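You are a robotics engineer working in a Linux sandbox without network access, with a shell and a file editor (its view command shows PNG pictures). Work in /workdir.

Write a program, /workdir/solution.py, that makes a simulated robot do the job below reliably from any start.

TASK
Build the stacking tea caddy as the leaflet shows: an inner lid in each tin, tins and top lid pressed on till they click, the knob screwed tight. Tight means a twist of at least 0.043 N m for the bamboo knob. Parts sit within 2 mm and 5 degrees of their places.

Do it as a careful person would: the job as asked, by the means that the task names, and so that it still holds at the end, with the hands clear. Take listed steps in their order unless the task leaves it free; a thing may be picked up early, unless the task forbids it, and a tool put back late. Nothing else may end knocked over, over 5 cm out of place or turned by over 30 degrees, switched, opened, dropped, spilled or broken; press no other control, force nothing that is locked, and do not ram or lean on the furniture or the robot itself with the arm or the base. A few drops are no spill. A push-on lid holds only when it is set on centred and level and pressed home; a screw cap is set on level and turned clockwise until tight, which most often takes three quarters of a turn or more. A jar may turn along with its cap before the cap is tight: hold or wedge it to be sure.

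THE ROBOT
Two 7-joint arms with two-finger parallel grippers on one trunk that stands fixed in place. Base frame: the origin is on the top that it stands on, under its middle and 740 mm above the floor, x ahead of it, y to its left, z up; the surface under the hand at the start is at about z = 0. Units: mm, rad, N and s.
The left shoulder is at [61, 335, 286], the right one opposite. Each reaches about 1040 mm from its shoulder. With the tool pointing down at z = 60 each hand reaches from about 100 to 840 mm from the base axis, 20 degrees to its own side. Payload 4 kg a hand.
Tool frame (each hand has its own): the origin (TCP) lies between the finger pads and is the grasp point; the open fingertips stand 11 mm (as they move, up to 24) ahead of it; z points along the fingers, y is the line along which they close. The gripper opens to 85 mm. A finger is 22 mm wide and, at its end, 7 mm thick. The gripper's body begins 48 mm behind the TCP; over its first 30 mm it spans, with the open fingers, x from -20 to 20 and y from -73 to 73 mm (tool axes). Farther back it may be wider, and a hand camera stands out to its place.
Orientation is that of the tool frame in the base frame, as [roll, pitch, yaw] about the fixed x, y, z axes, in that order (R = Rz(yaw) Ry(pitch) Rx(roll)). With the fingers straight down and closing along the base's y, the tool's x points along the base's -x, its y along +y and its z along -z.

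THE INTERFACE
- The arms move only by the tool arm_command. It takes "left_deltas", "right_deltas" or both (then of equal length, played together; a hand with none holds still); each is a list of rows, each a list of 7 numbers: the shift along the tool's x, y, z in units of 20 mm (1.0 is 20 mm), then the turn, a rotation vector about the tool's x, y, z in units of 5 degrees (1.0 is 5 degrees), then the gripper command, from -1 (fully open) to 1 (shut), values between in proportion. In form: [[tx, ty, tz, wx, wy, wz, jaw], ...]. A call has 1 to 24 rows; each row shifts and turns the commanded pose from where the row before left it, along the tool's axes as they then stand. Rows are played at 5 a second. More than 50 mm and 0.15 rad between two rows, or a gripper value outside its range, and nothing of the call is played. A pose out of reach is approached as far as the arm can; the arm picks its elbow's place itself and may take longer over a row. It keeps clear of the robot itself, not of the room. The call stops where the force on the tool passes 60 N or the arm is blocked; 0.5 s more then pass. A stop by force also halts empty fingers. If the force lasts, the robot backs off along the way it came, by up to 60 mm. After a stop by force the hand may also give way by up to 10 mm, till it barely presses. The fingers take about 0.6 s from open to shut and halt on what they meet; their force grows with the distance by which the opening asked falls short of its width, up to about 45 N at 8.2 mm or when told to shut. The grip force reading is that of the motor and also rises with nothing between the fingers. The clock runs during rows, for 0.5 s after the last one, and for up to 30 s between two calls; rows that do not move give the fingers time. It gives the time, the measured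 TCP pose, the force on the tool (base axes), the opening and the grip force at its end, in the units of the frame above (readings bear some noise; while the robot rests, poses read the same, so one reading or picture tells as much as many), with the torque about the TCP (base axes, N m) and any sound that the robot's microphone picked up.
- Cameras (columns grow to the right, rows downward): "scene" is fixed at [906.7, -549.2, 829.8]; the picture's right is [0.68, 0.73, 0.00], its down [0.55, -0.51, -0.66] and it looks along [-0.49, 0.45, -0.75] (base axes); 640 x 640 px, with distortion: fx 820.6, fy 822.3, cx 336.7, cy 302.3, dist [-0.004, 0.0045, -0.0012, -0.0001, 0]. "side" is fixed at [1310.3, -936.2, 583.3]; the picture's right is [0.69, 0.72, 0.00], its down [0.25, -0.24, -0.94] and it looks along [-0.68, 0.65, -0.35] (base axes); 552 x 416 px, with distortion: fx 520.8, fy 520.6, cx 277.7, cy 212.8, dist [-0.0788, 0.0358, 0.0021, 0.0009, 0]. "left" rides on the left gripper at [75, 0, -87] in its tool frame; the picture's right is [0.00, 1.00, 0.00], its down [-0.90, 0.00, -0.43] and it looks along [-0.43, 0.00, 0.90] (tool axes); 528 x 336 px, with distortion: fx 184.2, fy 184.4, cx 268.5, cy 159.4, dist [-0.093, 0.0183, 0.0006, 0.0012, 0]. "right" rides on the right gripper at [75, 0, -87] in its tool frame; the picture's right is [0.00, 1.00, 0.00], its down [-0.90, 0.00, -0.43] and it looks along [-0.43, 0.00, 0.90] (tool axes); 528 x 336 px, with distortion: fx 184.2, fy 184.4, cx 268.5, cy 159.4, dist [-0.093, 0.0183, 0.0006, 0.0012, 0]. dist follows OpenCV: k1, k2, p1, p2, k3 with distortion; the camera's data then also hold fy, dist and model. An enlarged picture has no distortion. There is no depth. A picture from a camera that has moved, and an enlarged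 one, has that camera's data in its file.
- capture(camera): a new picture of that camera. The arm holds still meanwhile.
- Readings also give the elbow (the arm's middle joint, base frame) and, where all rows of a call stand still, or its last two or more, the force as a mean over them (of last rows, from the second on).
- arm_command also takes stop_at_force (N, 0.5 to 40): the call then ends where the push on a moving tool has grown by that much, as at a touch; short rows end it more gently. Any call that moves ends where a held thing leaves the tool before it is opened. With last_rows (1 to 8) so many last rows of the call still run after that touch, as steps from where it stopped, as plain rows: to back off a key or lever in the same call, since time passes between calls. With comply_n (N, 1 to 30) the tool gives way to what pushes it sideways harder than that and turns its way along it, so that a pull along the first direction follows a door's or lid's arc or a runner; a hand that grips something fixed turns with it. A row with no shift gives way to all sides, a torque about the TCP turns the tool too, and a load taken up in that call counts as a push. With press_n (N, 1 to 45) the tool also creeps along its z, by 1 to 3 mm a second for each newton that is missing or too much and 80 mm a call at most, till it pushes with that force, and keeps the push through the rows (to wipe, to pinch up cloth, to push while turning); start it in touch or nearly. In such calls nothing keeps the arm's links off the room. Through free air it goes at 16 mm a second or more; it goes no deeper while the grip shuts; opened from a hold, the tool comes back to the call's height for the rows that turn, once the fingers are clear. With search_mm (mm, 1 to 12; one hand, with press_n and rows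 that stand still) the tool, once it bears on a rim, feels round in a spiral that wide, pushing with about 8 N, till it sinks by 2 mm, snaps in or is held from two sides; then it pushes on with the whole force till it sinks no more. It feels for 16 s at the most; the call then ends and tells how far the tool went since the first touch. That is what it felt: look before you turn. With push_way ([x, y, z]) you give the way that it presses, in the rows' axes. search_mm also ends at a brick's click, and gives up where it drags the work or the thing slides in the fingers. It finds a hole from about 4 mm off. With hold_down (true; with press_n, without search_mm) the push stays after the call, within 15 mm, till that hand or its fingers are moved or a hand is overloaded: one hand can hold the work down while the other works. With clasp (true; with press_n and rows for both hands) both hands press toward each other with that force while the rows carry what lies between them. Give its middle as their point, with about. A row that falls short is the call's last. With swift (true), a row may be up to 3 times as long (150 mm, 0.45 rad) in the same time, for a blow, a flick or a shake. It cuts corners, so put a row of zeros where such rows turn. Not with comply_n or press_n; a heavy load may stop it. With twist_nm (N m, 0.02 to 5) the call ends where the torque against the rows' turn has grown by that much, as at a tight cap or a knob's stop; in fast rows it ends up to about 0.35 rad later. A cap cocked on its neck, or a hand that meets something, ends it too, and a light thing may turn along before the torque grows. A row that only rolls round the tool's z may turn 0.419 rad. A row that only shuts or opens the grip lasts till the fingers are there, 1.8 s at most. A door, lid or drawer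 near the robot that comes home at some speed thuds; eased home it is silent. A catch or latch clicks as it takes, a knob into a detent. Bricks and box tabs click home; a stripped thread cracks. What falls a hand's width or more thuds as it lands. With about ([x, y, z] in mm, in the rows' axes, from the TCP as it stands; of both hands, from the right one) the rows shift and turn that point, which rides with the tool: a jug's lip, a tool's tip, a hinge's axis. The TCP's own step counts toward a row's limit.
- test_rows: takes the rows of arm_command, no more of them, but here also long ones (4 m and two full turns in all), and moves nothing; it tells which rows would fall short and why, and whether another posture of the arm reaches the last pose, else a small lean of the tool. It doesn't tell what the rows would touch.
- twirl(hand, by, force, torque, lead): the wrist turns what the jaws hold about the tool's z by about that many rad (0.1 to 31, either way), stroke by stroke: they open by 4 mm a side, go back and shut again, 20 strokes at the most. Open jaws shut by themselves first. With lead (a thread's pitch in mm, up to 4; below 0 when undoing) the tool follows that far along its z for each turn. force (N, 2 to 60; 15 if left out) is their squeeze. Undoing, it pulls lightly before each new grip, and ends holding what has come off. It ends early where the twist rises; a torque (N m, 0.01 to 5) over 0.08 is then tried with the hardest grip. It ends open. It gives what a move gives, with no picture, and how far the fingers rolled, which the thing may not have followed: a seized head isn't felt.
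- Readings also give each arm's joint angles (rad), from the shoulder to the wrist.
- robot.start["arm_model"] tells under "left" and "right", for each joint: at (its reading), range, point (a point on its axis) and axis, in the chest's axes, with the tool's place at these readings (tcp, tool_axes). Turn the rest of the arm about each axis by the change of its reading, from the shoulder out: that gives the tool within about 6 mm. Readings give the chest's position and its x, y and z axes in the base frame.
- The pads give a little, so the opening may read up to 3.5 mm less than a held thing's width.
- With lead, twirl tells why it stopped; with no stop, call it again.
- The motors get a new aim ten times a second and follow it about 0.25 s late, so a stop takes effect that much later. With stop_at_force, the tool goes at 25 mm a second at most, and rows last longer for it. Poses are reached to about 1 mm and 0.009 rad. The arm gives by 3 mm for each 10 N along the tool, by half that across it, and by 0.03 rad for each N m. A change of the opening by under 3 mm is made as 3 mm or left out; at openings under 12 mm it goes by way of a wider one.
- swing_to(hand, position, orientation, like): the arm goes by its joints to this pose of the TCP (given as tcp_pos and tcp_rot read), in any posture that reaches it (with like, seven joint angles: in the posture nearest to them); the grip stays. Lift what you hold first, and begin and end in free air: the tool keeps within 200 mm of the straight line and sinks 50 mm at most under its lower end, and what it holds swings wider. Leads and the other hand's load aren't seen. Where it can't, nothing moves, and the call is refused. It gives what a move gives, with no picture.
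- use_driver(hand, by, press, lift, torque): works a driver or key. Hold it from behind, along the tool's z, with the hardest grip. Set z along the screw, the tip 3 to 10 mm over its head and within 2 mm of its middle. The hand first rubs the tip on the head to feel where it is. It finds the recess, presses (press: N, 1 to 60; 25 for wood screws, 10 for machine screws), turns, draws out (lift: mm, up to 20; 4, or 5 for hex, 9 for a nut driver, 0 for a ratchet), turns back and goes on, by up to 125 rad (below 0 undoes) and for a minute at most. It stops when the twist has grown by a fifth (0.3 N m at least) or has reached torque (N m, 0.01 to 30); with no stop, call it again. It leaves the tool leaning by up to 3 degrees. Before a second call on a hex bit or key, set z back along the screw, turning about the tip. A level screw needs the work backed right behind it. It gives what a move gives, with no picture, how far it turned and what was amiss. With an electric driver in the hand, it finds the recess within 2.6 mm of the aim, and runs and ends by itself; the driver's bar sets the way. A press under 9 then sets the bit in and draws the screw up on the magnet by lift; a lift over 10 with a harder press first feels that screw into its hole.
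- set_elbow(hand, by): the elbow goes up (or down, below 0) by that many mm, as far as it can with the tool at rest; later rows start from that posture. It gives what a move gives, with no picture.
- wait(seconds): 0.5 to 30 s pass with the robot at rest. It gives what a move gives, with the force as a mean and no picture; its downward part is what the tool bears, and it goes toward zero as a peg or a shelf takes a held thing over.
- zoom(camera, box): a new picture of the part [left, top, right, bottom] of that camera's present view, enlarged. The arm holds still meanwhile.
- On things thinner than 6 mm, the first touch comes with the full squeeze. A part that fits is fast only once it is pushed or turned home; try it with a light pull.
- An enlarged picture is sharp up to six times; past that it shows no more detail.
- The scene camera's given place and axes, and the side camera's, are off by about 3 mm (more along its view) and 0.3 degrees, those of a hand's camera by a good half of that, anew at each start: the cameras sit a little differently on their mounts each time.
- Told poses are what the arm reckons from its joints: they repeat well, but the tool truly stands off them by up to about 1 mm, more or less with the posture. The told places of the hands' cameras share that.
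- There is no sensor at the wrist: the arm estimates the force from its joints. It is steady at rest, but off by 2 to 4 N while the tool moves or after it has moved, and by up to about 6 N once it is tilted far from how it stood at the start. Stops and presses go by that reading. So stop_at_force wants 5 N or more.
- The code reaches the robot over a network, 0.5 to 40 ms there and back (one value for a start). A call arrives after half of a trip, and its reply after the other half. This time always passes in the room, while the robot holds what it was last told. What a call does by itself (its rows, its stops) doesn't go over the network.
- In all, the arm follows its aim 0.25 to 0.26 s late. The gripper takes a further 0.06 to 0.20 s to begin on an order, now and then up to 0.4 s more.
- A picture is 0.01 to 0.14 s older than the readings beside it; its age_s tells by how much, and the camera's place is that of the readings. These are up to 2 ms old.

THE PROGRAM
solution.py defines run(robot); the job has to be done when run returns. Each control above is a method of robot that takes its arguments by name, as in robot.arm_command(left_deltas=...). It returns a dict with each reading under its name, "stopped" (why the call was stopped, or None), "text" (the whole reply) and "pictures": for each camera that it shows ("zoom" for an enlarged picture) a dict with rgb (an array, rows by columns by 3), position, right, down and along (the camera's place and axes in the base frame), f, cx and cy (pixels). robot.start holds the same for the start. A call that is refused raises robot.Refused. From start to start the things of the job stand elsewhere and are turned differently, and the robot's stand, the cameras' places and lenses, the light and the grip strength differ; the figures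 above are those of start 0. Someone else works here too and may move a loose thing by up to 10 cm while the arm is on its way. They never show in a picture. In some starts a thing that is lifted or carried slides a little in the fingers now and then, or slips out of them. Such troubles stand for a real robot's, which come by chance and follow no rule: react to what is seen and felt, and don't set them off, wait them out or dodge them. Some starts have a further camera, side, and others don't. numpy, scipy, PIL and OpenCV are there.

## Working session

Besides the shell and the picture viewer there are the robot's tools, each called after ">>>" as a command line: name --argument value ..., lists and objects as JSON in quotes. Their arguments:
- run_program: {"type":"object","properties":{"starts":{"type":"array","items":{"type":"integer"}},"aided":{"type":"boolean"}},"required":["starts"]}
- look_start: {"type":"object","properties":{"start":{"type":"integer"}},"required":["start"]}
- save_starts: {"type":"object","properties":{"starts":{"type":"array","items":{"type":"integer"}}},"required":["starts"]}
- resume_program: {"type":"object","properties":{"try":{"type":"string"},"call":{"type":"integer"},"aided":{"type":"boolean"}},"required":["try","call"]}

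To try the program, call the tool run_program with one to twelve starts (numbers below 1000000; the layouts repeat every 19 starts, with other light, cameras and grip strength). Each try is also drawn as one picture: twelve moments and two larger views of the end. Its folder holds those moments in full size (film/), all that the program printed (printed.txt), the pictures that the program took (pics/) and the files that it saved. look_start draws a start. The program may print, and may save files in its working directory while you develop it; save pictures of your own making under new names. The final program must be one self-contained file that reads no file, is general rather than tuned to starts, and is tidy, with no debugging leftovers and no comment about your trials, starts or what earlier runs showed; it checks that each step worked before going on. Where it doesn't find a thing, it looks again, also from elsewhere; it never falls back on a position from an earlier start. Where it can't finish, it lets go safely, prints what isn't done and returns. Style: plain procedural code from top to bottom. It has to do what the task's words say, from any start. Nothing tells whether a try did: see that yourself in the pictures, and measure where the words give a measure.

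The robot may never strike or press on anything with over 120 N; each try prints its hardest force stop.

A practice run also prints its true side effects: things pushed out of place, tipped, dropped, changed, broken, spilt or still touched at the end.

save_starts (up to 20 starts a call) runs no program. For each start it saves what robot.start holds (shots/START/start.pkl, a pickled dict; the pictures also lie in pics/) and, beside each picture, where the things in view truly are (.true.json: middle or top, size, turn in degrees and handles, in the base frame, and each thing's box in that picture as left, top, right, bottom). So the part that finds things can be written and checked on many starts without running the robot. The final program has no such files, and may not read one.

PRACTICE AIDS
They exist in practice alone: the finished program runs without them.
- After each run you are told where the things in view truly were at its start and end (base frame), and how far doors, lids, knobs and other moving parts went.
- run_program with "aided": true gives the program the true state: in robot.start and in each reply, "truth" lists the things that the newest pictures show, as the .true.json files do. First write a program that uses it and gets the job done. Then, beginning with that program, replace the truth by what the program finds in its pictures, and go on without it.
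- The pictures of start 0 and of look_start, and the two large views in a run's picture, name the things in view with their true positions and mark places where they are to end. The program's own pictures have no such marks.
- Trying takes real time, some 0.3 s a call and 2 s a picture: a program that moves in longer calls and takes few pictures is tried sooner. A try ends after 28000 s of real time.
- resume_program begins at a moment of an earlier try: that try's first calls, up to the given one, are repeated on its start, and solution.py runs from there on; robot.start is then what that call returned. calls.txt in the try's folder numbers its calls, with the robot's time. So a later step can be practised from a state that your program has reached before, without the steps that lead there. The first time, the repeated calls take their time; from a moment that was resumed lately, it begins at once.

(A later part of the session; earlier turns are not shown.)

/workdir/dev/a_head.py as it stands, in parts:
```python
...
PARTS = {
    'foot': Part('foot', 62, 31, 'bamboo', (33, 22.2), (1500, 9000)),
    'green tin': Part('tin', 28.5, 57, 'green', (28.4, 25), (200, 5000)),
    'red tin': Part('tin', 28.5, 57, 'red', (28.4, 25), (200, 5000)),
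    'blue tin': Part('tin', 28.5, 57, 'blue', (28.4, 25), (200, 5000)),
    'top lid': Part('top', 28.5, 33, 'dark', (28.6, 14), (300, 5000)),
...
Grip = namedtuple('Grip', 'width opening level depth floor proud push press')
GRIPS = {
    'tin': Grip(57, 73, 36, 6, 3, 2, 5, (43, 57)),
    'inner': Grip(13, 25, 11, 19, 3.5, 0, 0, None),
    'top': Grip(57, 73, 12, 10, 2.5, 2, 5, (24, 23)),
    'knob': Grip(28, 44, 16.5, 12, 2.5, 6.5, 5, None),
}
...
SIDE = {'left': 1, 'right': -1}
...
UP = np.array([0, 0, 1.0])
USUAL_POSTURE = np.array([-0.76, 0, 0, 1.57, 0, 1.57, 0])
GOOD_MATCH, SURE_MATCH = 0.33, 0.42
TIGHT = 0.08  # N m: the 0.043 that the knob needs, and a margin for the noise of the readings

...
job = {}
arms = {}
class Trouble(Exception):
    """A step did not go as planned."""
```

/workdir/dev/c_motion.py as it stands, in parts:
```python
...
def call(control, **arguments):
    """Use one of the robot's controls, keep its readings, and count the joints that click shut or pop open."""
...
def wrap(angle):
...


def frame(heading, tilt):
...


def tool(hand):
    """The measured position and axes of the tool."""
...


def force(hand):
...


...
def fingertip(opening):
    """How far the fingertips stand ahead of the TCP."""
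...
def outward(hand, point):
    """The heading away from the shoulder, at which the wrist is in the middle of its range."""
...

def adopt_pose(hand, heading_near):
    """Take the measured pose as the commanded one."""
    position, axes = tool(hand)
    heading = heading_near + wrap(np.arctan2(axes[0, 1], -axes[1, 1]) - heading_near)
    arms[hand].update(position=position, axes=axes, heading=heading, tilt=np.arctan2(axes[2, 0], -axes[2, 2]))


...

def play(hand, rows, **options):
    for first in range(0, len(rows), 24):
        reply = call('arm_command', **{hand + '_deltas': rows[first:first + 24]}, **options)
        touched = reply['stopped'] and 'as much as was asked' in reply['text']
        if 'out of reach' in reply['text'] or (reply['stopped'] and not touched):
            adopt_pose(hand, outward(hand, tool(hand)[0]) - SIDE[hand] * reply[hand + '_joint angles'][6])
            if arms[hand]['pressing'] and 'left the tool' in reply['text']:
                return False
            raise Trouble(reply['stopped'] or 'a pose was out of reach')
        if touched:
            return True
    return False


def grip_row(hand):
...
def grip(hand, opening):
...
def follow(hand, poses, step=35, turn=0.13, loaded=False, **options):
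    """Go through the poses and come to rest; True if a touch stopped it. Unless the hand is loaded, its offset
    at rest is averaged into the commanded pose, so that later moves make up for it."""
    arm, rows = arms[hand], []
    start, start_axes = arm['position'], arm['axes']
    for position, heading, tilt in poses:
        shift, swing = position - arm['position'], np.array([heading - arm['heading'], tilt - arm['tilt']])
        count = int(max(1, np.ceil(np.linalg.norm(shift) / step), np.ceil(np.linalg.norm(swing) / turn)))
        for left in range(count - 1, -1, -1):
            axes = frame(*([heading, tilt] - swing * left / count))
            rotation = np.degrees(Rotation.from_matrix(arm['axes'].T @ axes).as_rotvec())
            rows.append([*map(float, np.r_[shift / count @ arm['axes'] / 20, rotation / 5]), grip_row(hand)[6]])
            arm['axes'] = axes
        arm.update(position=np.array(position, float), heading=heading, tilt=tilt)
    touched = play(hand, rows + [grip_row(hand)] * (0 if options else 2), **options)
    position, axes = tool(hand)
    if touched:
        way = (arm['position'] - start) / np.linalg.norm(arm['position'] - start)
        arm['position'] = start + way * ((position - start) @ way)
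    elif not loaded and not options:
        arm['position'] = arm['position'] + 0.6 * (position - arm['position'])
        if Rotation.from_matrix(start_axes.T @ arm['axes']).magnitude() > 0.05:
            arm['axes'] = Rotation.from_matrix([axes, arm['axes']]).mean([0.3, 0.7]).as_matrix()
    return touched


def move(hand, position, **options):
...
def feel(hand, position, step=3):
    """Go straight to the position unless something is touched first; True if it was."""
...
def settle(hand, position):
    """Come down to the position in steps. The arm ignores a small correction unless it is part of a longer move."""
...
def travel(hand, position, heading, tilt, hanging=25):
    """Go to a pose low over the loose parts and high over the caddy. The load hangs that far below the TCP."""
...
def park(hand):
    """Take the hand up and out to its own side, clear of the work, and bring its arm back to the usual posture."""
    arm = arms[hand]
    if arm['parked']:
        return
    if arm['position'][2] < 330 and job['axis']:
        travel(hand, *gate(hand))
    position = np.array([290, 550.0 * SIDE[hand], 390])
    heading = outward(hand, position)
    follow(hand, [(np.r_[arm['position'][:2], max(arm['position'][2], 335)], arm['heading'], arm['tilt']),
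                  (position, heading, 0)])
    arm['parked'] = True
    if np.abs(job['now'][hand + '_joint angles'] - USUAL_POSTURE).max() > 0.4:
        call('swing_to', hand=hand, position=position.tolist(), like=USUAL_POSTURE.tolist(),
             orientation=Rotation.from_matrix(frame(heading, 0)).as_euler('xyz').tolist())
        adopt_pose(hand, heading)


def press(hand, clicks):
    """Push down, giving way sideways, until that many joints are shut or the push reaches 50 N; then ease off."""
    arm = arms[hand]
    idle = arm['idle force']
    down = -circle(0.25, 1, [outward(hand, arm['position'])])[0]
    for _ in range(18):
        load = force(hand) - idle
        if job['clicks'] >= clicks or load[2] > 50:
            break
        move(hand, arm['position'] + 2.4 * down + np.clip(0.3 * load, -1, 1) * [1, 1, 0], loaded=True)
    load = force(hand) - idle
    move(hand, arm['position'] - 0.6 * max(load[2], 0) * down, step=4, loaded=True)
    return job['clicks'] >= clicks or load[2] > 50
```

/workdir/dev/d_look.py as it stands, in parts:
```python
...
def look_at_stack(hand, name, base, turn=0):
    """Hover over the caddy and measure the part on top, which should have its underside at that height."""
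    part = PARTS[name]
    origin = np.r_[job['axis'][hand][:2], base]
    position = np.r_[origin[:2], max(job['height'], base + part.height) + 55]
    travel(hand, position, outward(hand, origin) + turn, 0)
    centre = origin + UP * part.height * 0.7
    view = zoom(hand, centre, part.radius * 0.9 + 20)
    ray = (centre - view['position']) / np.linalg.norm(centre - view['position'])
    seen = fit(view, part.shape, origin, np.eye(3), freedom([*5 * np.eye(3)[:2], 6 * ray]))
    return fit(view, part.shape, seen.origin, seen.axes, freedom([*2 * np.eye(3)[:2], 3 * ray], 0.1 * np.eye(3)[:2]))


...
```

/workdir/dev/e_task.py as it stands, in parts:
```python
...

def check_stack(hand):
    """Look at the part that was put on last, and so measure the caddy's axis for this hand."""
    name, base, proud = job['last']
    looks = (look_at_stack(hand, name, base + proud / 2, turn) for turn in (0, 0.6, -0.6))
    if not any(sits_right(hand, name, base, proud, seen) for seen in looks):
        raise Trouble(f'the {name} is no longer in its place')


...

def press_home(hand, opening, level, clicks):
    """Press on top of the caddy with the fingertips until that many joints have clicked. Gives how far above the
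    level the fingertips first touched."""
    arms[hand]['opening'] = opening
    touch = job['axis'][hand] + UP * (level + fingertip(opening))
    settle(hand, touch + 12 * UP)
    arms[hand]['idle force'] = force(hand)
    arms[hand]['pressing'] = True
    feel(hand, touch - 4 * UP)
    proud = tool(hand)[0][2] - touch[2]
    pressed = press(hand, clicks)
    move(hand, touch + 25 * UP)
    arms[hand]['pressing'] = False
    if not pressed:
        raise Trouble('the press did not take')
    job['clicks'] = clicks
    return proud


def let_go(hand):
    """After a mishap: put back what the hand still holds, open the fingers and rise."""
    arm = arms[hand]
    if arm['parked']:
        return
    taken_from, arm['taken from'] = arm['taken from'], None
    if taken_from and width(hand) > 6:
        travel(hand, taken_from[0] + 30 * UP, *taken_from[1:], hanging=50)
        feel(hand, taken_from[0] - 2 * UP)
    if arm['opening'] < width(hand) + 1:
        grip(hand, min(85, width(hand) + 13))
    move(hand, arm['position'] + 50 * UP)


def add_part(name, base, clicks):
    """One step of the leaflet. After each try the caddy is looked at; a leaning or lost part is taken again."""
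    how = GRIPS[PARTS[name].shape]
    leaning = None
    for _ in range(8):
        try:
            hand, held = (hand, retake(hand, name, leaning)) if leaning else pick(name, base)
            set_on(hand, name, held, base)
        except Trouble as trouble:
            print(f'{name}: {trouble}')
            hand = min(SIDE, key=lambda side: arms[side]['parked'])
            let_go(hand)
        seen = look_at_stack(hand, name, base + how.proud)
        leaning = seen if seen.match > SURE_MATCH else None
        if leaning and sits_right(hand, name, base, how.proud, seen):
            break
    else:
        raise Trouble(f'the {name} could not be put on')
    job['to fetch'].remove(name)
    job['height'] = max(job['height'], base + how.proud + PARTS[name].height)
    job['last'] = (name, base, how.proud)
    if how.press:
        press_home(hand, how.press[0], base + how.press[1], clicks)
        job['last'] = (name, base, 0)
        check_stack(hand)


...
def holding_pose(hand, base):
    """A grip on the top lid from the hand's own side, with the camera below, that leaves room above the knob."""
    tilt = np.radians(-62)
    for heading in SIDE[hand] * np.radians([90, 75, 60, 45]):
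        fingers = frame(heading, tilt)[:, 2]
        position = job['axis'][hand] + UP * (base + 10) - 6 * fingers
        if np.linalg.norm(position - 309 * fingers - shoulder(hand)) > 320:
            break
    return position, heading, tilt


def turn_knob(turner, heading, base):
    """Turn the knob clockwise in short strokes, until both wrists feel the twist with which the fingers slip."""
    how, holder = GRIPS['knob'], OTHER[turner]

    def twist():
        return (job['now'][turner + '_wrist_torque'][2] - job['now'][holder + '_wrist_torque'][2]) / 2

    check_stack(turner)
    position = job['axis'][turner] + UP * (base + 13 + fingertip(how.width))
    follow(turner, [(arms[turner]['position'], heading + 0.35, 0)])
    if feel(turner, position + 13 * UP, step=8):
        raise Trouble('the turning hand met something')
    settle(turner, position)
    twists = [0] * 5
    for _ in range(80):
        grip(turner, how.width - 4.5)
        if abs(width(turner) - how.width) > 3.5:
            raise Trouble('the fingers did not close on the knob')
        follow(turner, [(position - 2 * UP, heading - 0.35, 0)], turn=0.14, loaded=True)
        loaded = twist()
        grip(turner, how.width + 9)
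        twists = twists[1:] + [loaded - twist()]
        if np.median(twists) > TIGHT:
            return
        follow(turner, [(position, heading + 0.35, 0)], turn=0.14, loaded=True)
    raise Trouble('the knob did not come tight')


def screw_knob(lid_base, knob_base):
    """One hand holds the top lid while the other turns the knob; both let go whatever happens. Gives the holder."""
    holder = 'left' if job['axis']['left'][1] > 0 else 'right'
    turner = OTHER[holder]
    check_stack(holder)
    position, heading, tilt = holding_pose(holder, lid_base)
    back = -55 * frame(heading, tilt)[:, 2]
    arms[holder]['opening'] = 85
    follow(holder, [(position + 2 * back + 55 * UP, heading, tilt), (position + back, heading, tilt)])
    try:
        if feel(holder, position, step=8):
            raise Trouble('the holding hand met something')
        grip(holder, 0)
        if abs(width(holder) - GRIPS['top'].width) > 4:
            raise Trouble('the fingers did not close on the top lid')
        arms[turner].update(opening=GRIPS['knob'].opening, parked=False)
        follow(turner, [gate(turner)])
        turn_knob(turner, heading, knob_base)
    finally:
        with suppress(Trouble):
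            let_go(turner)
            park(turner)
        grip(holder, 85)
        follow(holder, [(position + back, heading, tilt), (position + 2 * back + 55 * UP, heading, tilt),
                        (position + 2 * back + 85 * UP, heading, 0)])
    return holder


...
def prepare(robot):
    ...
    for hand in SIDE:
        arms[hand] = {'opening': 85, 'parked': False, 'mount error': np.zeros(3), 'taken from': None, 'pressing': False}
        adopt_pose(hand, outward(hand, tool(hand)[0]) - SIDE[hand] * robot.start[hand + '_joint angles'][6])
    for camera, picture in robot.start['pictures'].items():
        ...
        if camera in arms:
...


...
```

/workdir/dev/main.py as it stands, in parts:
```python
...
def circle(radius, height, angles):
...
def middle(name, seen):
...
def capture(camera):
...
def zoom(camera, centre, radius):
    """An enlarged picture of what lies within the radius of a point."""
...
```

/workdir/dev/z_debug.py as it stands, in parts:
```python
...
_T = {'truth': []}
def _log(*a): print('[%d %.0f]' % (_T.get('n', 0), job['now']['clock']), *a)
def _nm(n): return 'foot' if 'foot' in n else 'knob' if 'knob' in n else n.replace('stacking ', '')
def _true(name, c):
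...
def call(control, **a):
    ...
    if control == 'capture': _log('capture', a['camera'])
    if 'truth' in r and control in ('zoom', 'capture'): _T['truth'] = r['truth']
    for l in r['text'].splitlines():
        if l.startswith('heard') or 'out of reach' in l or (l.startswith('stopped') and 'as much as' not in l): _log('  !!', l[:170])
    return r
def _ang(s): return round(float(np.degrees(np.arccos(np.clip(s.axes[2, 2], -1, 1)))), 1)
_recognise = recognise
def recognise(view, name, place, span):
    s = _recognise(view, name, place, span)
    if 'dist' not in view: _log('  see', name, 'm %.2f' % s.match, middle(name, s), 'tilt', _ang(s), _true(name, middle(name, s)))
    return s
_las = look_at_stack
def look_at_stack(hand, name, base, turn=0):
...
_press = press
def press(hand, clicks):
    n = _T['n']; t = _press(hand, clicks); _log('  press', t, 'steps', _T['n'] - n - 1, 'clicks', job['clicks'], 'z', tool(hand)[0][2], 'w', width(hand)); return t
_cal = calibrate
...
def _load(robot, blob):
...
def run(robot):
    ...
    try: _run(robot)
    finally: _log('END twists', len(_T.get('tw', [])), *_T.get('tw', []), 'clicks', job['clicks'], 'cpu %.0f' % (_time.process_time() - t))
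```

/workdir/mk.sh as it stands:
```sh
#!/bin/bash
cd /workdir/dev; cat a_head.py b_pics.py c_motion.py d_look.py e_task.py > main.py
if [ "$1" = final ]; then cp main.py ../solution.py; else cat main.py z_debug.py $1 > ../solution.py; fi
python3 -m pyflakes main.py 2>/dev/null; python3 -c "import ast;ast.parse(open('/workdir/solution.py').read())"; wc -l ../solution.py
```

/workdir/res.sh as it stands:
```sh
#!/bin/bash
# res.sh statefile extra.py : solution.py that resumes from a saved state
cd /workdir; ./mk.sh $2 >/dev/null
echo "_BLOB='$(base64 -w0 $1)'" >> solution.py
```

View /tmp/m.png

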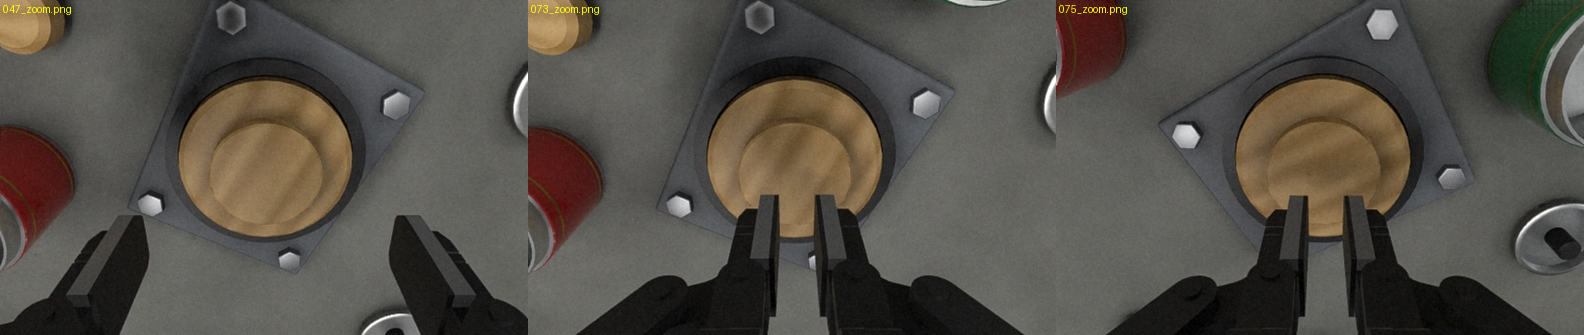

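```bash
cd /workdir/dev; cp -r /workdir/dev /workdir/dev_bak1; python3 - <<'EOF'
import re
def sub(f, a, b):
    s = open(f).read()
    assert s.count(a) == 1, (f, a, s.count(a))
    open(f, 'w').write(s.replace(a, b))

sub('a_head.py', "'top': Grip(57, 73, 12, 10, 2.5, 2, 5, (24, 23)),", "'top': Grip(57, 73, 12, 10, 2.5, 2, 5, (36, 23)),")
sub('a_head.py', "TIGHT = 0.08 ", "TIGHT = 0.07 ")

sub('c_motion.py', '''def play(hand, rows, **options):
    for first in range(0, len(rows), 24):
        reply = call('arm_command', **{hand + '_deltas': rows[first:first + 24]}, **options)
        touched = reply['stopped'] and 'as much as was asked' in reply['text']
        if 'out of reach' in reply['text'] or (reply['stopped'] and not touched):
            adopt_pose(hand, outward(hand, tool(hand)[0]) - SIDE[hand] * reply[hand + '_joint angles'][6])
            if arms[hand]['pressing'] and 'left the tool' in reply['text']:
                return False
            raise Trouble(reply['stopped'] or 'a pose was out of reach')
        if touched:
            return True
    return False
''', '''def play(hand, rows, **options):
    """Play the rows. Gives 'touched', 'done', or 'cut' if the call ended as open fingers came off something."""
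    for first in range(0, len(rows), 24):
        reply = call('arm_command', **{hand + '_deltas': rows[first:first + 24]}, **options)
        if reply['stopped'] and 'as much as was asked' in reply['text']:
            return 'touched'
        if reply['stopped'] or 'out of reach' in reply['text']:
            adopt_pose(hand)
            if arms[hand]['opening'] > 0 and 'left the tool' in reply['text']:
                return 'cut'
            raise Trouble(reply['stopped'] or 'a pose was out of reach')
    return 'done'
''')
sub('c_motion.py', '''def adopt_pose(hand, heading_near):
    """Take the measured pose as the commanded one."""
    position, axes = tool(hand)
    heading = heading_near + wrap(np.arctan2(axes[0, 1], -axes[1, 1]) - heading_near)
''', '''def joints(hand):
    return np.array(job['now'][hand + '_joint angles'])


def adopt_pose(hand):
    """Take the measured pose as the commanded one. The wrist's last joint tells how far the heading is wound up."""
    position, axes = tool(hand)
    wound = outward(hand, position) - SIDE[hand] * joints(hand)[6] * (joints(hand)[5] > 0)
    heading = wound + wrap(np.arctan2(axes[0, 1], -axes[1, 1]) - wound)
''')
sub('c_motion.py', '''    touched = play(hand, rows + [grip_row(hand)] * (0 if options else 2), **options)
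    position, axes = tool(hand)
    if touched:
''', '''    outcome = play(hand, rows + [grip_row(hand)] * (0 if options else 2), **options)
    position, axes = tool(hand)
    if outcome == 'cut':
        return follow(hand, poses, step, turn, loaded, **options)
    if outcome == 'touched':
''')
sub('c_motion.py', '''.mean([0.3, 0.7]).as_matrix()
    return touched
''', '''.mean([0.3, 0.7]).as_matrix()
    return outcome == 'touched'
''')
sub('c_motion.py', '''    if np.abs(job['now'][hand + '_joint angles'] - USUAL_POSTURE).max() > 0.4:
        call('swing_to', hand=hand, position=position.tolist(), like=USUAL_POSTURE.tolist(),
             orientation=Rotation.from_matrix(frame(heading, 0)).as_euler('xyz').tolist())
        adopt_pose(hand, heading)
''', '''    for rise in (0, 50, 100):
        if np.abs(joints(hand) - USUAL_POSTURE).max() > 0.4:
            with suppress(Trouble):
                call('swing_to', hand=hand, position=(position + rise * UP).tolist(), like=USUAL_POSTURE.tolist(),
                     orientation=Rotation.from_matrix(frame(heading, 0)).as_euler('xyz').tolist())
                adopt_pose(hand)
                break
''')
s = open('c_motion.py').read()
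i = s.index('def press(hand, clicks):')
s = s[:i] + '''def touch_top(hand, opening, level):
    """Lower the fingertips onto the caddy. Gives how far above the level they meet it."""
    arms[hand]['opening'] = opening
    touch = job['axis'][hand] + UP * (level + fingertip(opening))
    settle(hand, touch + 12 * UP)
    arms[hand]['idle force'] = force(hand)
    feel(hand, touch - 4 * UP)
    return tool(hand)[0][2] - touch[2]


def press(hand, clicks):
    """Push down, giving way sideways, until that many joints are shut or the push reaches 50 N; then lift off."""
    arm = arms[hand]
    start = arm['position']
    down = -circle(0.25, 1, [outward(hand, start)])[0]
    for _ in range(18):
        load = force(hand) - arm['idle force']
        if job['clicks'] >= clicks or load[2] > 50:
            break
        move(hand, arm['position'] + 2.4 * down + np.clip(0.3 * load, -1, 1) * [1, 1, 0], loaded=True)
    move(hand, start + 3 * UP, step=4, loaded=True)
    move(hand, start + 25 * UP)


'''
open('c_motion.py', 'w').write(s)

sub('d_look.py', '''    travel(hand, position, outward(hand, origin) + turn, 0)
    centre = origin''', '''    travel(hand, position, outward(hand, origin) + turn, 0)
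    if arms[hand]['opening'] < 70:
        grip(hand, 73)
    centre = origin''')

s = open('e_task.py').read()
i, j = s.index('def press_home('), s.index('def let_go(')
s = s[:i] + '''def press_home(hand, name, base, clicks):
    """Press on the part with the fingertips until that many joints have clicked, or it is felt to be down."""
    opening, level = GRIPS[PARTS[name].shape].press
    for turn in (0, 1.2, -1.2, 0.6):
        if job['clicks'] >= clicks:
            return
        follow(hand, [(arms[hand]['position'], outward(hand, job['axis'][hand]) + turn, 0)])
        if touch_top(hand, opening, base + level) < HOME and turn:
            job['clicks'] = clicks
        press(hand, clicks)
    if job['clicks'] < clicks:
        raise Trouble(f'the {name} does not click home')


''' + s[j:]
open('e_task.py', 'w').write(s)
sub('a_head.py', "TIGHT = 0.07 ", "HOME = 1.6  # how far above its height a part may be felt and still count as down in its seat\nTIGHT = 0.07 ")
sub('e_task.py', '''        press_home(hand, how.press[0], base + how.press[1], clicks)
        job['last'] = (name, base, 0)
        check_stack(hand)
''', '''        press_home(hand, name, base, clicks)
        job['last'] = (name, base, 0)
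        check_stack(hand)
    if abs(joints(hand)[4]) > 1:
        park(hand)
''')
sub('e_task.py', "position = job['axis'][hand] + UP * (base + 10) - 6 * fingers", "position = job['axis'][hand] + UP * (base + 15.5) - 12 * fingers")
sub('e_task.py', '''    follow(turner, [(arms[turner]['position'], heading + 0.35, 0)])
''', '''    arms[turner]['opening'] = how.width + 12
    follow(turner, [(arms[turner]['position'], heading + 0.35, 0)])
''')
sub('e_task.py', "twists = [0] * 5", "twists = [0] * 9")
sub('e_task.py', "arms[turner].update(opening=GRIPS['knob'].opening, parked=False)", "arms[turner]['parked'] = False")
sub('e_task.py', '''        check_stack(hand)
        if press_home(hand, 14, knob_base + PARTS['knob'].height, clicks) < 2:
            return
''', '''        check_stack(hand)
        press_home(hand, 'top lid', lid_base, clicks)
        if touch_top(hand, 14, knob_base + PARTS['knob'].height) < 2:
            return
''')
sub('e_task.py', ", 'taken from': None, 'pressing': False}", ", 'taken from': None}")
sub('e_task.py', "adopt_pose(hand, outward(hand, tool(hand)[0]) - SIDE[hand] * robot.start[hand + '_joint angles'][6])", "adopt_pose(hand)")

sub('z_debug.py', "'tilt', _ang(s), _true(name, middle(name, s)))\n    return s\n_lih", "'tilt', _ang(s), _true(name, middle(name, s)), 'J', joints(hand)[[2, 4, 5]])\n    return s\n_lih")
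sub('z_debug.py', "t = _press(hand, clicks); _log('  press', t, 'steps', _T['n'] - n - 1,", "t = _press(hand, clicks); _log('  press steps', _T['n'] - n - 2,")
EOF
cat >> z_debug.py <<'EOF'
_tt = touch_top
def touch_top(hand, opening, level):
    r = _tt(hand, opening, level); _log('  TOUCH', opening, level, 'proud %.1f' % r); return r
EOF
cat > x5.py <<'EOF'
def run(robot):
    _load(robot, _BLOB)
    job['now'] = robot.start
    for h in SIDE: adopt_pose(h)
    job['clicks'] = 3
    hand = 'right'
    check_stack(hand)
    press_home(hand, 'top lid', 166, 4)
    touch_top(hand, 14, 214)
    park(hand)
EOF
cd ..; ./res.sh runs/034_start17/state_501_screw.bin x5.py
```

```text
(no output)
```

>>> resume_program --try "runs/034_start17" --call 479 --aided true

```text
start 17: the program crashed; ended at 864 s after 94 calls; force stops 0; side effects: none; picture: runs/038_start17/film.png
truly, at the start (base frame, mm): inner lid middle [436.0, -244.0, 8.0], turned 176.0 degrees; inner lid middle [350.0, -167.0, 8.0], turned -54.0 degrees; inner lid middle [614.0, -215.0, 8.0], turned 165.0 degrees; green stacking tin middle [646.0, -58.0, 29.0], turned 70.0 degrees; red stacking tin middle [448.0, 12.0, 29.0], turned 12.0 degrees; blue stacking tin middle [298.0, 47.0, 29.0], turned 158.0 degrees; top lid middle [855.0, -58.0, 17.0], turned 71.0 degrees; bamboo knob middle [535.0, 19.0, 13.0], turned -35.0 degrees; leaflet middle [509.0, 241.0, 133.0], turned -11.0 degrees; bamboo caddy foot middle [520.0, -100.0, 19.0], turned 0.0 degrees
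truly, at the end (base frame, mm): green stacking tin middle [519.0, -100.0, 51.0], turned 82.0 degrees; red stacking tin middle [519.0, -100.0, 99.0], turned -3.0 degrees; blue stacking tin middle [519.0, -100.0, 147.0], turned 126.0 degrees; top lid middle [520.0, -101.0, 184.0], turned 75.0 degrees; bamboo knob middle [519.0, -101.0, 204.0], turned -64.0 degrees; bamboo caddy foot middle [519.0, -100.0, 19.0], turned -1.0 degrees; leaflet middle [509.0, 241.0, 133.0], turned -11.0 degrees
[504 741]   stack right knob m 0.65 [ 519.3 -101.5   -1. ] tilt 2.2 err [ 0.4 -0.3 -0.2] tilt 2 J [-0.6  0.3  1.4]
[509 748]   feel True [0.6 0.8 7. ] F [-0.7 -1.6  1.9]
[509 748]   TOUCH 36 189 proud 3.0
[526 769]   !! stopped in row 12 (right hand): the held thing left the tool; the commanded pose is now the measured one
[528 771]   press steps 17 clicks 3 z 239.6 w 36.8
[533 780]   feel True [0.2 0.6 6.9] F [-0.9 -1.1  2.1]
[533 780]   TOUCH 36 189 proud 2.9
[548 800]   !! stopped in row 10 (right hand): the held thing left the tool; the commanded pose is now the measured one
[550 802]   press steps 15 clicks 3 z 239.8 w 36.5
[555 812]   feel True [0.  0.5 6.9] F [-0.3 -0.1  2.9]
[555 812]   TOUCH 36 189 proud 2.9
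[571 831]   !! stopped in row 12 (right hand): the held thing left the tool; the commanded pose is now the measured one
[573 834]   press steps 16 clicks 3 z 239.7 w 36.0
[578 842]   feel True [ 0.8 -0.2  6.7] F [-0.1 -0.9  1.6]
[578 842]   TOUCH 36 189 proud 2.7
[593 862]   !! stopped in row 11 (right hand): the held thing left the tool; the commanded pose is now the measured one
[595 864]   press steps 15 clicks 3 z 238.9 w 36.0
Traceback (most recent call last):
  File "solution.py", line 1092, in run
    press_home(hand, 'top lid', 166, 4)
    ~~~~~~~~~~^^^^^^^^^^^^^^^^^^^^^^^^^
  File "solution.py", line 825, in press_home
    raise Trouble(f'the {name} does not click home')
<run_path>.Trouble: the top lid does not click home
```

```bash
cd /workdir; cat > dev/x5.py <<'EOF'
def run(robot):
    _load(robot, _BLOB)
    job['now'] = robot.start
    for h in SIDE: adopt_pose(h)
    hand = 'right'
    check_stack(hand)
    for cam in ('scene', 'side'): zoom(cam, np.array([519, -100, 175.]), 45)
    a = job['axis'][hand]
    settle(hand, a + UP * (191 + 28))
    grip(hand, 0)
    for i in range(12):
        move(hand, arms[hand]['position'] + 3 * UP, loaded=True); print(force(hand), tool(hand)[0])
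    for cam in ('scene', 'side'): zoom(cam, np.array([519, -100, 185.]), 45)
    print([(t['name'], t['centre'], t['tilt']) for t in _T['truth']])
EOF
./res.sh runs/034_start17/state_501_screw.bin x5.py
```

```text
(no output)
```

>>> resume_program --try "runs/034_start17" --call 479 --aided true

```text
start 17: the program ran to its end; ended at 759 s after 23 calls; force stops 0; side effects: caddy knob is still touched; picture: runs/039_start17/film.png
truly, at the start (base frame, mm): inner lid middle [436.0, -244.0, 8.0], turned 176.0 degrees; inner lid middle [350.0, -167.0, 8.0], turned -54.0 degrees; inner lid middle [614.0, -215.0, 8.0], turned 165.0 degrees; green stacking tin middle [646.0, -58.0, 29.0], turned 70.0 degrees; red stacking tin middle [448.0, 12.0, 29.0], turned 12.0 degrees; blue stacking tin middle [298.0, 47.0, 29.0], turned 158.0 degrees; top lid middle [855.0, -58.0, 17.0], turned 71.0 degrees; bamboo knob middle [535.0, 19.0, 13.0], turned -35.0 degrees; leaflet middle [509.0, 241.0, 133.0], turned -11.0 degrees; bamboo caddy foot middle [520.0, -100.0, 19.0], turned 0.0 degrees
truly, at the end (base frame, mm): inner lid middle [519.0, -100.0, 179.0], turned -176.0 degrees; green stacking tin middle [519.0, -100.0, 51.0], turned 82.0 degrees; red stacking tin middle [519.0, -100.0, 99.0], turned -3.0 degrees; blue stacking tin middle [519.0, -100.0, 147.0], turned 127.0 degrees; top lid middle [519.0, -102.0, 221.0], turned 79.0 degrees; bamboo knob middle [520.0, -103.0, 240.0], turned -59.0 degrees; bamboo caddy foot middle [519.0, -100.0, 19.0], turned -1.0 degrees; leaflet middle [509.0, 241.0, 133.0], turned -11.0 degrees
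[504 741]   stack right knob m 0.64 [ 519.1 -101.5   -1.3] tilt 2.3 err [ 0.2 -0.3 -0.6] tilt 2 J [-0.6  0.3  1.4]
[-1.8  0.5 -0.9] [ 519.6 -101.4  221.7]
[-1.6  0.2 -1.6] [ 519.6 -101.7  224.7]
[-1.5  1.1 -1.4] [ 519.4 -101.5  227.8]
[-0.8  0.1 -1.4] [ 519.4 -101.8  231.1]
[-1.1 -0.7 -0.6] [ 519.5 -102.1  233.7]
[-1.1 -0.8 -1.2] [ 519.3 -101.8  237. ]
[-1.6 -2.  -0.1] [ 519.5 -101.9  239.9]
[-1.7 -2.1 -0.3] [ 519.4 -102.   242.6]
[-1.4 -1.6  0.2] [ 519.6 -101.9  246. ]
[-2.  -1.1 -0. ] [ 519.5 -101.9  249.3]
[-1.9 -0.9 -0.4] [ 519.4 -102.   252.1]
[-1.6 -0.5 -0.2] [ 519.3 -101.9  255.2]
[('inner lid', [519.0, -100.0, 179.0], 13), ('green stacking tin', [519.0, -100.0, 51.0], 0), ('red stacking tin', [519.0, -100.0, 99.0], 0), ('blue stacking tin', [519.0, -100.0, 147.0], 0), ('top lid', [519.0, -102.0, 221.0], 3), ('bamboo knob', [520.0, -103.0, 240.0], 3), ('bamboo caddy foot', [519.0, -100.0, 19.0], 0), ('leaflet', [509.0, 241.0, 133.0], 0)]
```

```bash
cd /workdir; ls runs/039_start17/pics/*zoom.png; python3 dev/mont.py /tmp/m.png 4 0.8 $(ls runs/039_start17/pics/*zoom.png | tail -4) runs/034_start17/pics/{231,239}_zoom.png
```

```text
runs/039_start17/pics/536_zoom.png
runs/039_start17/pics/539_zoom.png
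runs/039_start17/pics/540_zoom.png
runs/039_start17/pics/541_zoom.png
runs/039_start17/pics/558_zoom.png
runs/039_start17/pics/559_zoom.png
```

View /tmp/m.png

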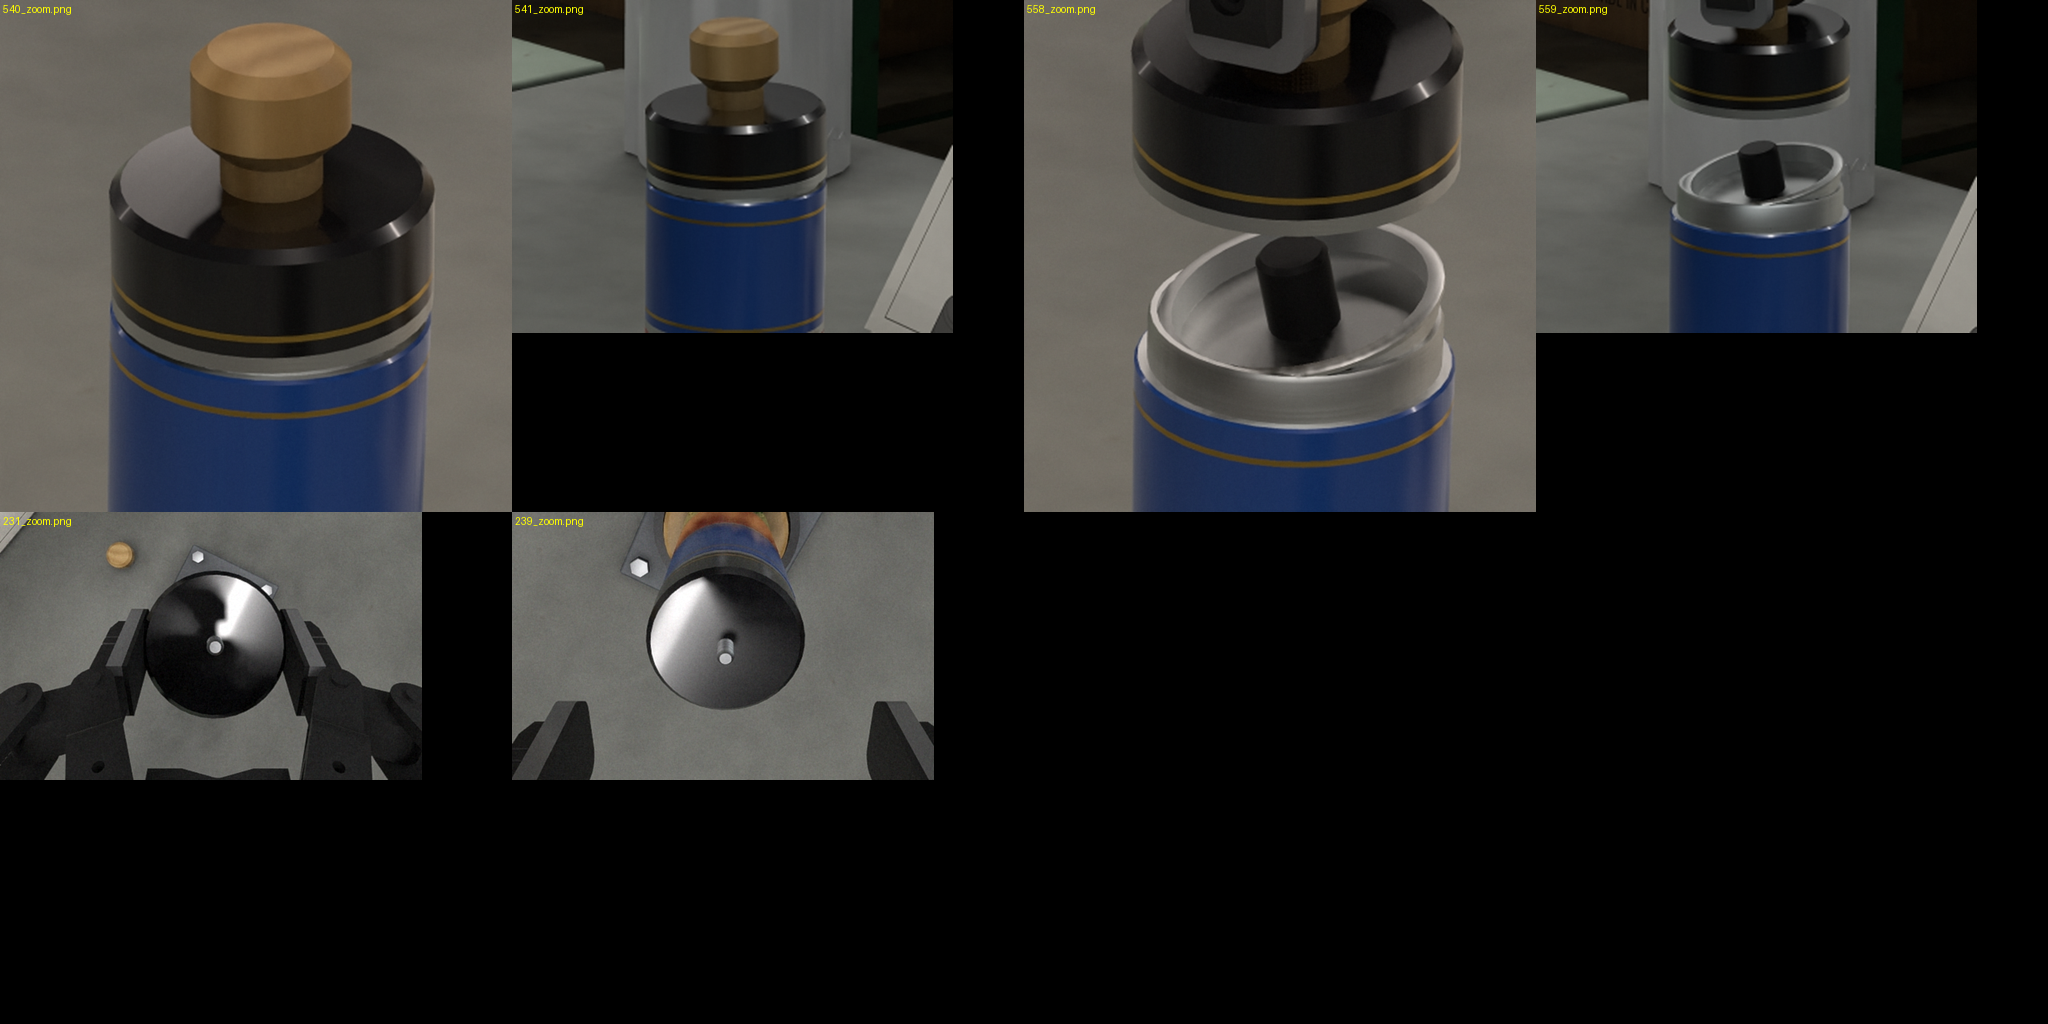

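```bash
cd /workdir; cat > dev/x5.py <<'EOF'
def run(robot):
    _load(robot, _BLOB)
    job['now'] = robot.start
    for h in SIDE: adopt_pose(h)
    arms['left']['opening'] = 40; arms['right']['opening'] = 0
    grip('left', 40)
    move('left', arms['left']['position'] + 90 * UP)
    grip('right', 85)
    hand = 'right'
    move(hand, arms[hand]['position'] + 7 * UP)
    grip(hand, 0)
    for i in range(12):
        move(hand, arms[hand]['position'] + 3 * UP, loaded=True); print(force(hand), tool(hand)[0])
    for cam in ('scene', 'side'): zoom(cam, np.array([519, -100, 185.]), 45)
    print([(t['name'], t['centre'], t['tilt']) for t in _T['truth']])
EOF
./res.sh runs/034_start17/state_501_screw.bin x5.py
```

```text
(no output)
```

>>> resume_program --try "runs/034_start17" --call 258 --aided true

```text
start 17: the program ran to its end; ended at 406 s after 19 calls; force stops 0; side effects: caddy lid is still touched; picture: runs/040_start17/film.png
truly, at the start (base frame, mm): inner lid middle [436.0, -244.0, 8.0], turned 176.0 degrees; inner lid middle [350.0, -167.0, 8.0], turned -54.0 degrees; inner lid middle [614.0, -215.0, 8.0], turned 165.0 degrees; green stacking tin middle [646.0, -58.0, 29.0], turned 70.0 degrees; red stacking tin middle [448.0, 12.0, 29.0], turned 12.0 degrees; blue stacking tin middle [298.0, 47.0, 29.0], turned 158.0 degrees; top lid middle [855.0, -58.0, 17.0], turned 71.0 degrees; bamboo knob middle [535.0, 19.0, 13.0], turned -35.0 degrees; leaflet middle [509.0, 241.0, 133.0], turned -11.0 degrees; bamboo caddy foot middle [520.0, -100.0, 19.0], turned 0.0 degrees
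truly, at the end (base frame, mm): inner lid middle [519.0, -100.0, 178.0], turned -172.0 degrees; green stacking tin middle [519.0, -100.0, 51.0], turned 82.0 degrees; red stacking tin middle [519.0, -100.0, 99.0], turned -3.0 degrees; blue stacking tin middle [519.0, -100.0, 147.0], turned 127.0 degrees; top lid middle [519.0, -100.0, 219.0], turned 79.0 degrees; bamboo knob middle [519.0, -100.0, 244.0], turned -179.0 degrees; bamboo caddy foot middle [519.0, -100.0, 19.0], turned -1.0 degrees; leaflet middle [509.0, 241.0, 133.0], turned -11.0 degrees
[ 0.7  1.5 -1.2] [ 519.5 -105.4  189.3]
[ 0.7  1.1 -1.1] [ 519.6 -105.   192. ]
[ 1.2  1.7 -1.1] [ 519.5 -105.2  194.9]
[ 1.2  1.3 -0.2] [ 519.3 -105.2  197.8]
[1.6 1.1 0.2] [ 519.5 -105.3  200.8]
[1.3 0.7 0.4] [ 519.4 -105.   203.5]
[ 1.2  0.9 -0.3] [ 519.6 -105.3  206.4]
[ 1.4  0.9 -0.1] [ 519.4 -105.2  209.3]
[ 2.1  1.4 -0.4] [ 519.5 -105.3  213.2]
[ 2.7  1.8 -0.5] [ 519.3 -105.   215.8]
[ 3.1  0.8 -1.2] [ 519.4 -105.1  218.8]
[ 2.4  0.9 -1.4] [ 519.3 -104.9  221.5]
[('inner lid', [519.0, -100.0, 178.0], 8), ('green stacking tin', [519.0, -100.0, 51.0], 0), ('red stacking tin', [519.0, -100.0, 99.0], 0), ('blue stacking tin', [519.0, -100.0, 147.0], 0), ('top lid', [519.0, -100.0, 219.0], 0), ('bamboo knob', [519.0, -100.0, 244.0], 0), ('bamboo caddy foot', [519.0, -100.0, 19.0], 0), ('leaflet', [509.0, 241.0, 133.0], 0)]
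```

```bash
cd /workdir; cat > dev/x5.py <<'EOF'
def run(robot):
    _load(robot, _BLOB)
    job['now'] = robot.start
    for h in SIDE: adopt_pose(h)
    r = robot.capture(camera='right')
    for t in r['truth']: print(t)
EOF
./res.sh runs/034_start17/state_191_top_lid166.bin x5.py; grep -l "178.0" runs/*/*.txt 2>/dev/null | head; ls runs/029_start1
```

```text
runs/031_start14/calls.txt
runs/040_start17/printed.txt
calls.txt
film
film.png
pics
printed.txt
solution.py
```

>>> resume_program --try "runs/034_start17" --call 191 --aided true

```text
start 17: the program ran to its end; ended at 280 s after 1 calls; force stops 0; side effects: none; picture: runs/041_start17/film.png
truly, at the start (base frame, mm): inner lid middle [436.0, -244.0, 8.0], turned 176.0 degrees; inner lid middle [350.0, -167.0, 8.0], turned -54.0 degrees; inner lid middle [614.0, -215.0, 8.0], turned 165.0 degrees; green stacking tin middle [646.0, -58.0, 29.0], turned 70.0 degrees; red stacking tin middle [448.0, 12.0, 29.0], turned 12.0 degrees; blue stacking tin middle [298.0, 47.0, 29.0], turned 158.0 degrees; top lid middle [855.0, -58.0, 17.0], turned 71.0 degrees; bamboo knob middle [535.0, 19.0, 13.0], turned -35.0 degrees; leaflet middle [509.0, 241.0, 133.0], turned -11.0 degrees; bamboo caddy foot middle [520.0, -100.0, 19.0], turned 0.0 degrees
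truly, at the end (base frame, mm): inner lid middle [518.0, -100.0, 177.0], turned -171.0 degrees; inner lid middle [519.0, -101.0, 129.0], turned -57.0 degrees; inner lid middle [518.0, -100.0, 81.0], turned -180.0 degrees; green stacking tin middle [519.0, -100.0, 51.0], turned 83.0 degrees; red stacking tin middle [519.0, -100.0, 99.0], turned -3.0 degrees; blue stacking tin middle [519.0, -100.0, 147.0], turned 127.0 degrees; top lid middle [855.0, -58.0, 17.0], turned 71.0 degrees; bamboo knob middle [535.0, 19.0, 13.0], turned -35.0 degrees; bamboo caddy foot middle [519.0, -100.0, 19.0], turned 0.0 degrees; leaflet middle [509.0, 241.0, 133.0], turned -11.0 degrees
{'name': 'inner lid', 'centre': [518.0, -100.0, 177.0], 'size': [52.0, 52.0, 16.0], 'yaw': -171.0, 'tilt': 0, 'foot_top_z': [169.0, 186.0]}
{'name': 'inner lid', 'centre': [519.0, -101.0, 129.0], 'size': [52.0, 52.0, 16.0], 'yaw': -57.0, 'tilt': 0, 'foot_top_z': [121.0, 137.0]}
{'name': 'inner lid', 'centre': [518.0, -100.0, 81.0], 'size': [52.0, 52.0, 16.0], 'yaw': -180.0, 'tilt': 0, 'foot_top_z': [73.0, 89.0]}
{'name': 'green stacking tin', 'centre': [519.0, -100.0, 51.0], 'size': [57.0, 57.0, 57.0], 'yaw': 83.0, 'tilt': 0, 'foot_top_z': [22.0, 79.0]}
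{'name': 'red stacking tin', 'centre': [519.0, -100.0, 99.0], 'size': [57.0, 57.0, 57.0], 'yaw': -3.0, 'tilt': 0, 'foot_top_z': [70.0, 127.0]}
{'name': 'blue stacking tin', 'centre': [519.0, -100.0, 147.0], 'size': [57.0, 57.0, 57.0], 'yaw': 127.0, 'tilt': 0, 'foot_top_z': [118.0, 175.0]}
{'name': 'top lid', 'centre': [855.0, -58.0, 17.0], 'size': [57.0, 57.0, 33.0], 'yaw': 71.0, 'tilt': 0, 'foot_top_z': [0.0, 33.0]}
{'name': 'bamboo knob', 'centre': [535.0, 19.0, 13.0], 'size': [28.0, 28.0, 25.0], 'yaw': -35.0, 'tilt': 0, 'foot_top_z': [0.0, 25.0]}
{'name': 'bamboo caddy foot', 'centre': [519.0, -100.0, 19.0], 'size': [84.0, 84.0, 25.0], 'yaw': 0.0, 'tilt': 0, 'foot_top_z': [6.0, 31.0]}
{'name': 'leaflet', 'centre': [509.0, 241.0, 133.0], 'size': [420.0, 193.0, 265.0], 'yaw': -11.0, 'tilt': 0, 'foot_top_z': [0.0, 265.0]}
```

```bash
cd /workdir/dev; python3 - <<'EOF'
s = open('z_debug.py').read()
s = s.replace("def _log(*a): print('[%d %.0f]' % (_T.get('n', 0), job['now']['clock']), *a)",
"""import builtins as _b
def _log(*a):
    with open('log.txt', 'a') as f: _b.print('[%d %.0f]' % (_T.get('n', 0), job['now']['clock']), *a, file=f)
def print(*a):
    _log('PRINT', *a); _b.print('[%d]' % _T.get('n', 0), *[x.replace('; the commanded pose is now the measured one', '') if isinstance(x, str) else x for x in a])""")
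s = s.replace("    for l in r['text'].splitlines():\n", """    if 'truth' in r and control in ('zoom', 'capture'):
        odd = [(t['name'], int(t['centre'][2]), t['tilt']) for t in r['truth'] if t['tilt'] > 1 and t['name'] != 'leaflet']
        lids = sum(t['name'] == 'inner lid' for t in r['truth'])
        if odd != _T.get('odd', []): _log('  ODD', odd)
        _T['odd'] = odd; _T['lids'] = lids
    for l in r['text'].splitlines():
        if l.startswith('heard') and l != 'heard: snap': print(l)
""")
s = s.replace("    finally: _log('END twists', len(_T.get('tw', [])), *_T.get('tw', []), 'clicks', job['clicks'], 'cpu %.0f' % (_time.process_time() - t))",
"""    finally:
        _log('END twists', len(_T.get('tw', [])), *_T.get('tw', []), 'clicks', job['clicks'], 'cpu %.0f' % (_time.process_time() - t))
        print('strokes', len(_T.get('tw', [])), *_T.get('tw', [])[-10:], 'odd', _T.get('odd'), _T.get('lids'))""")
open('z_debug.py', 'w').write(s)
EOF
cd ..; ./mk.sh
```

```text
1096 ../solution.py
```

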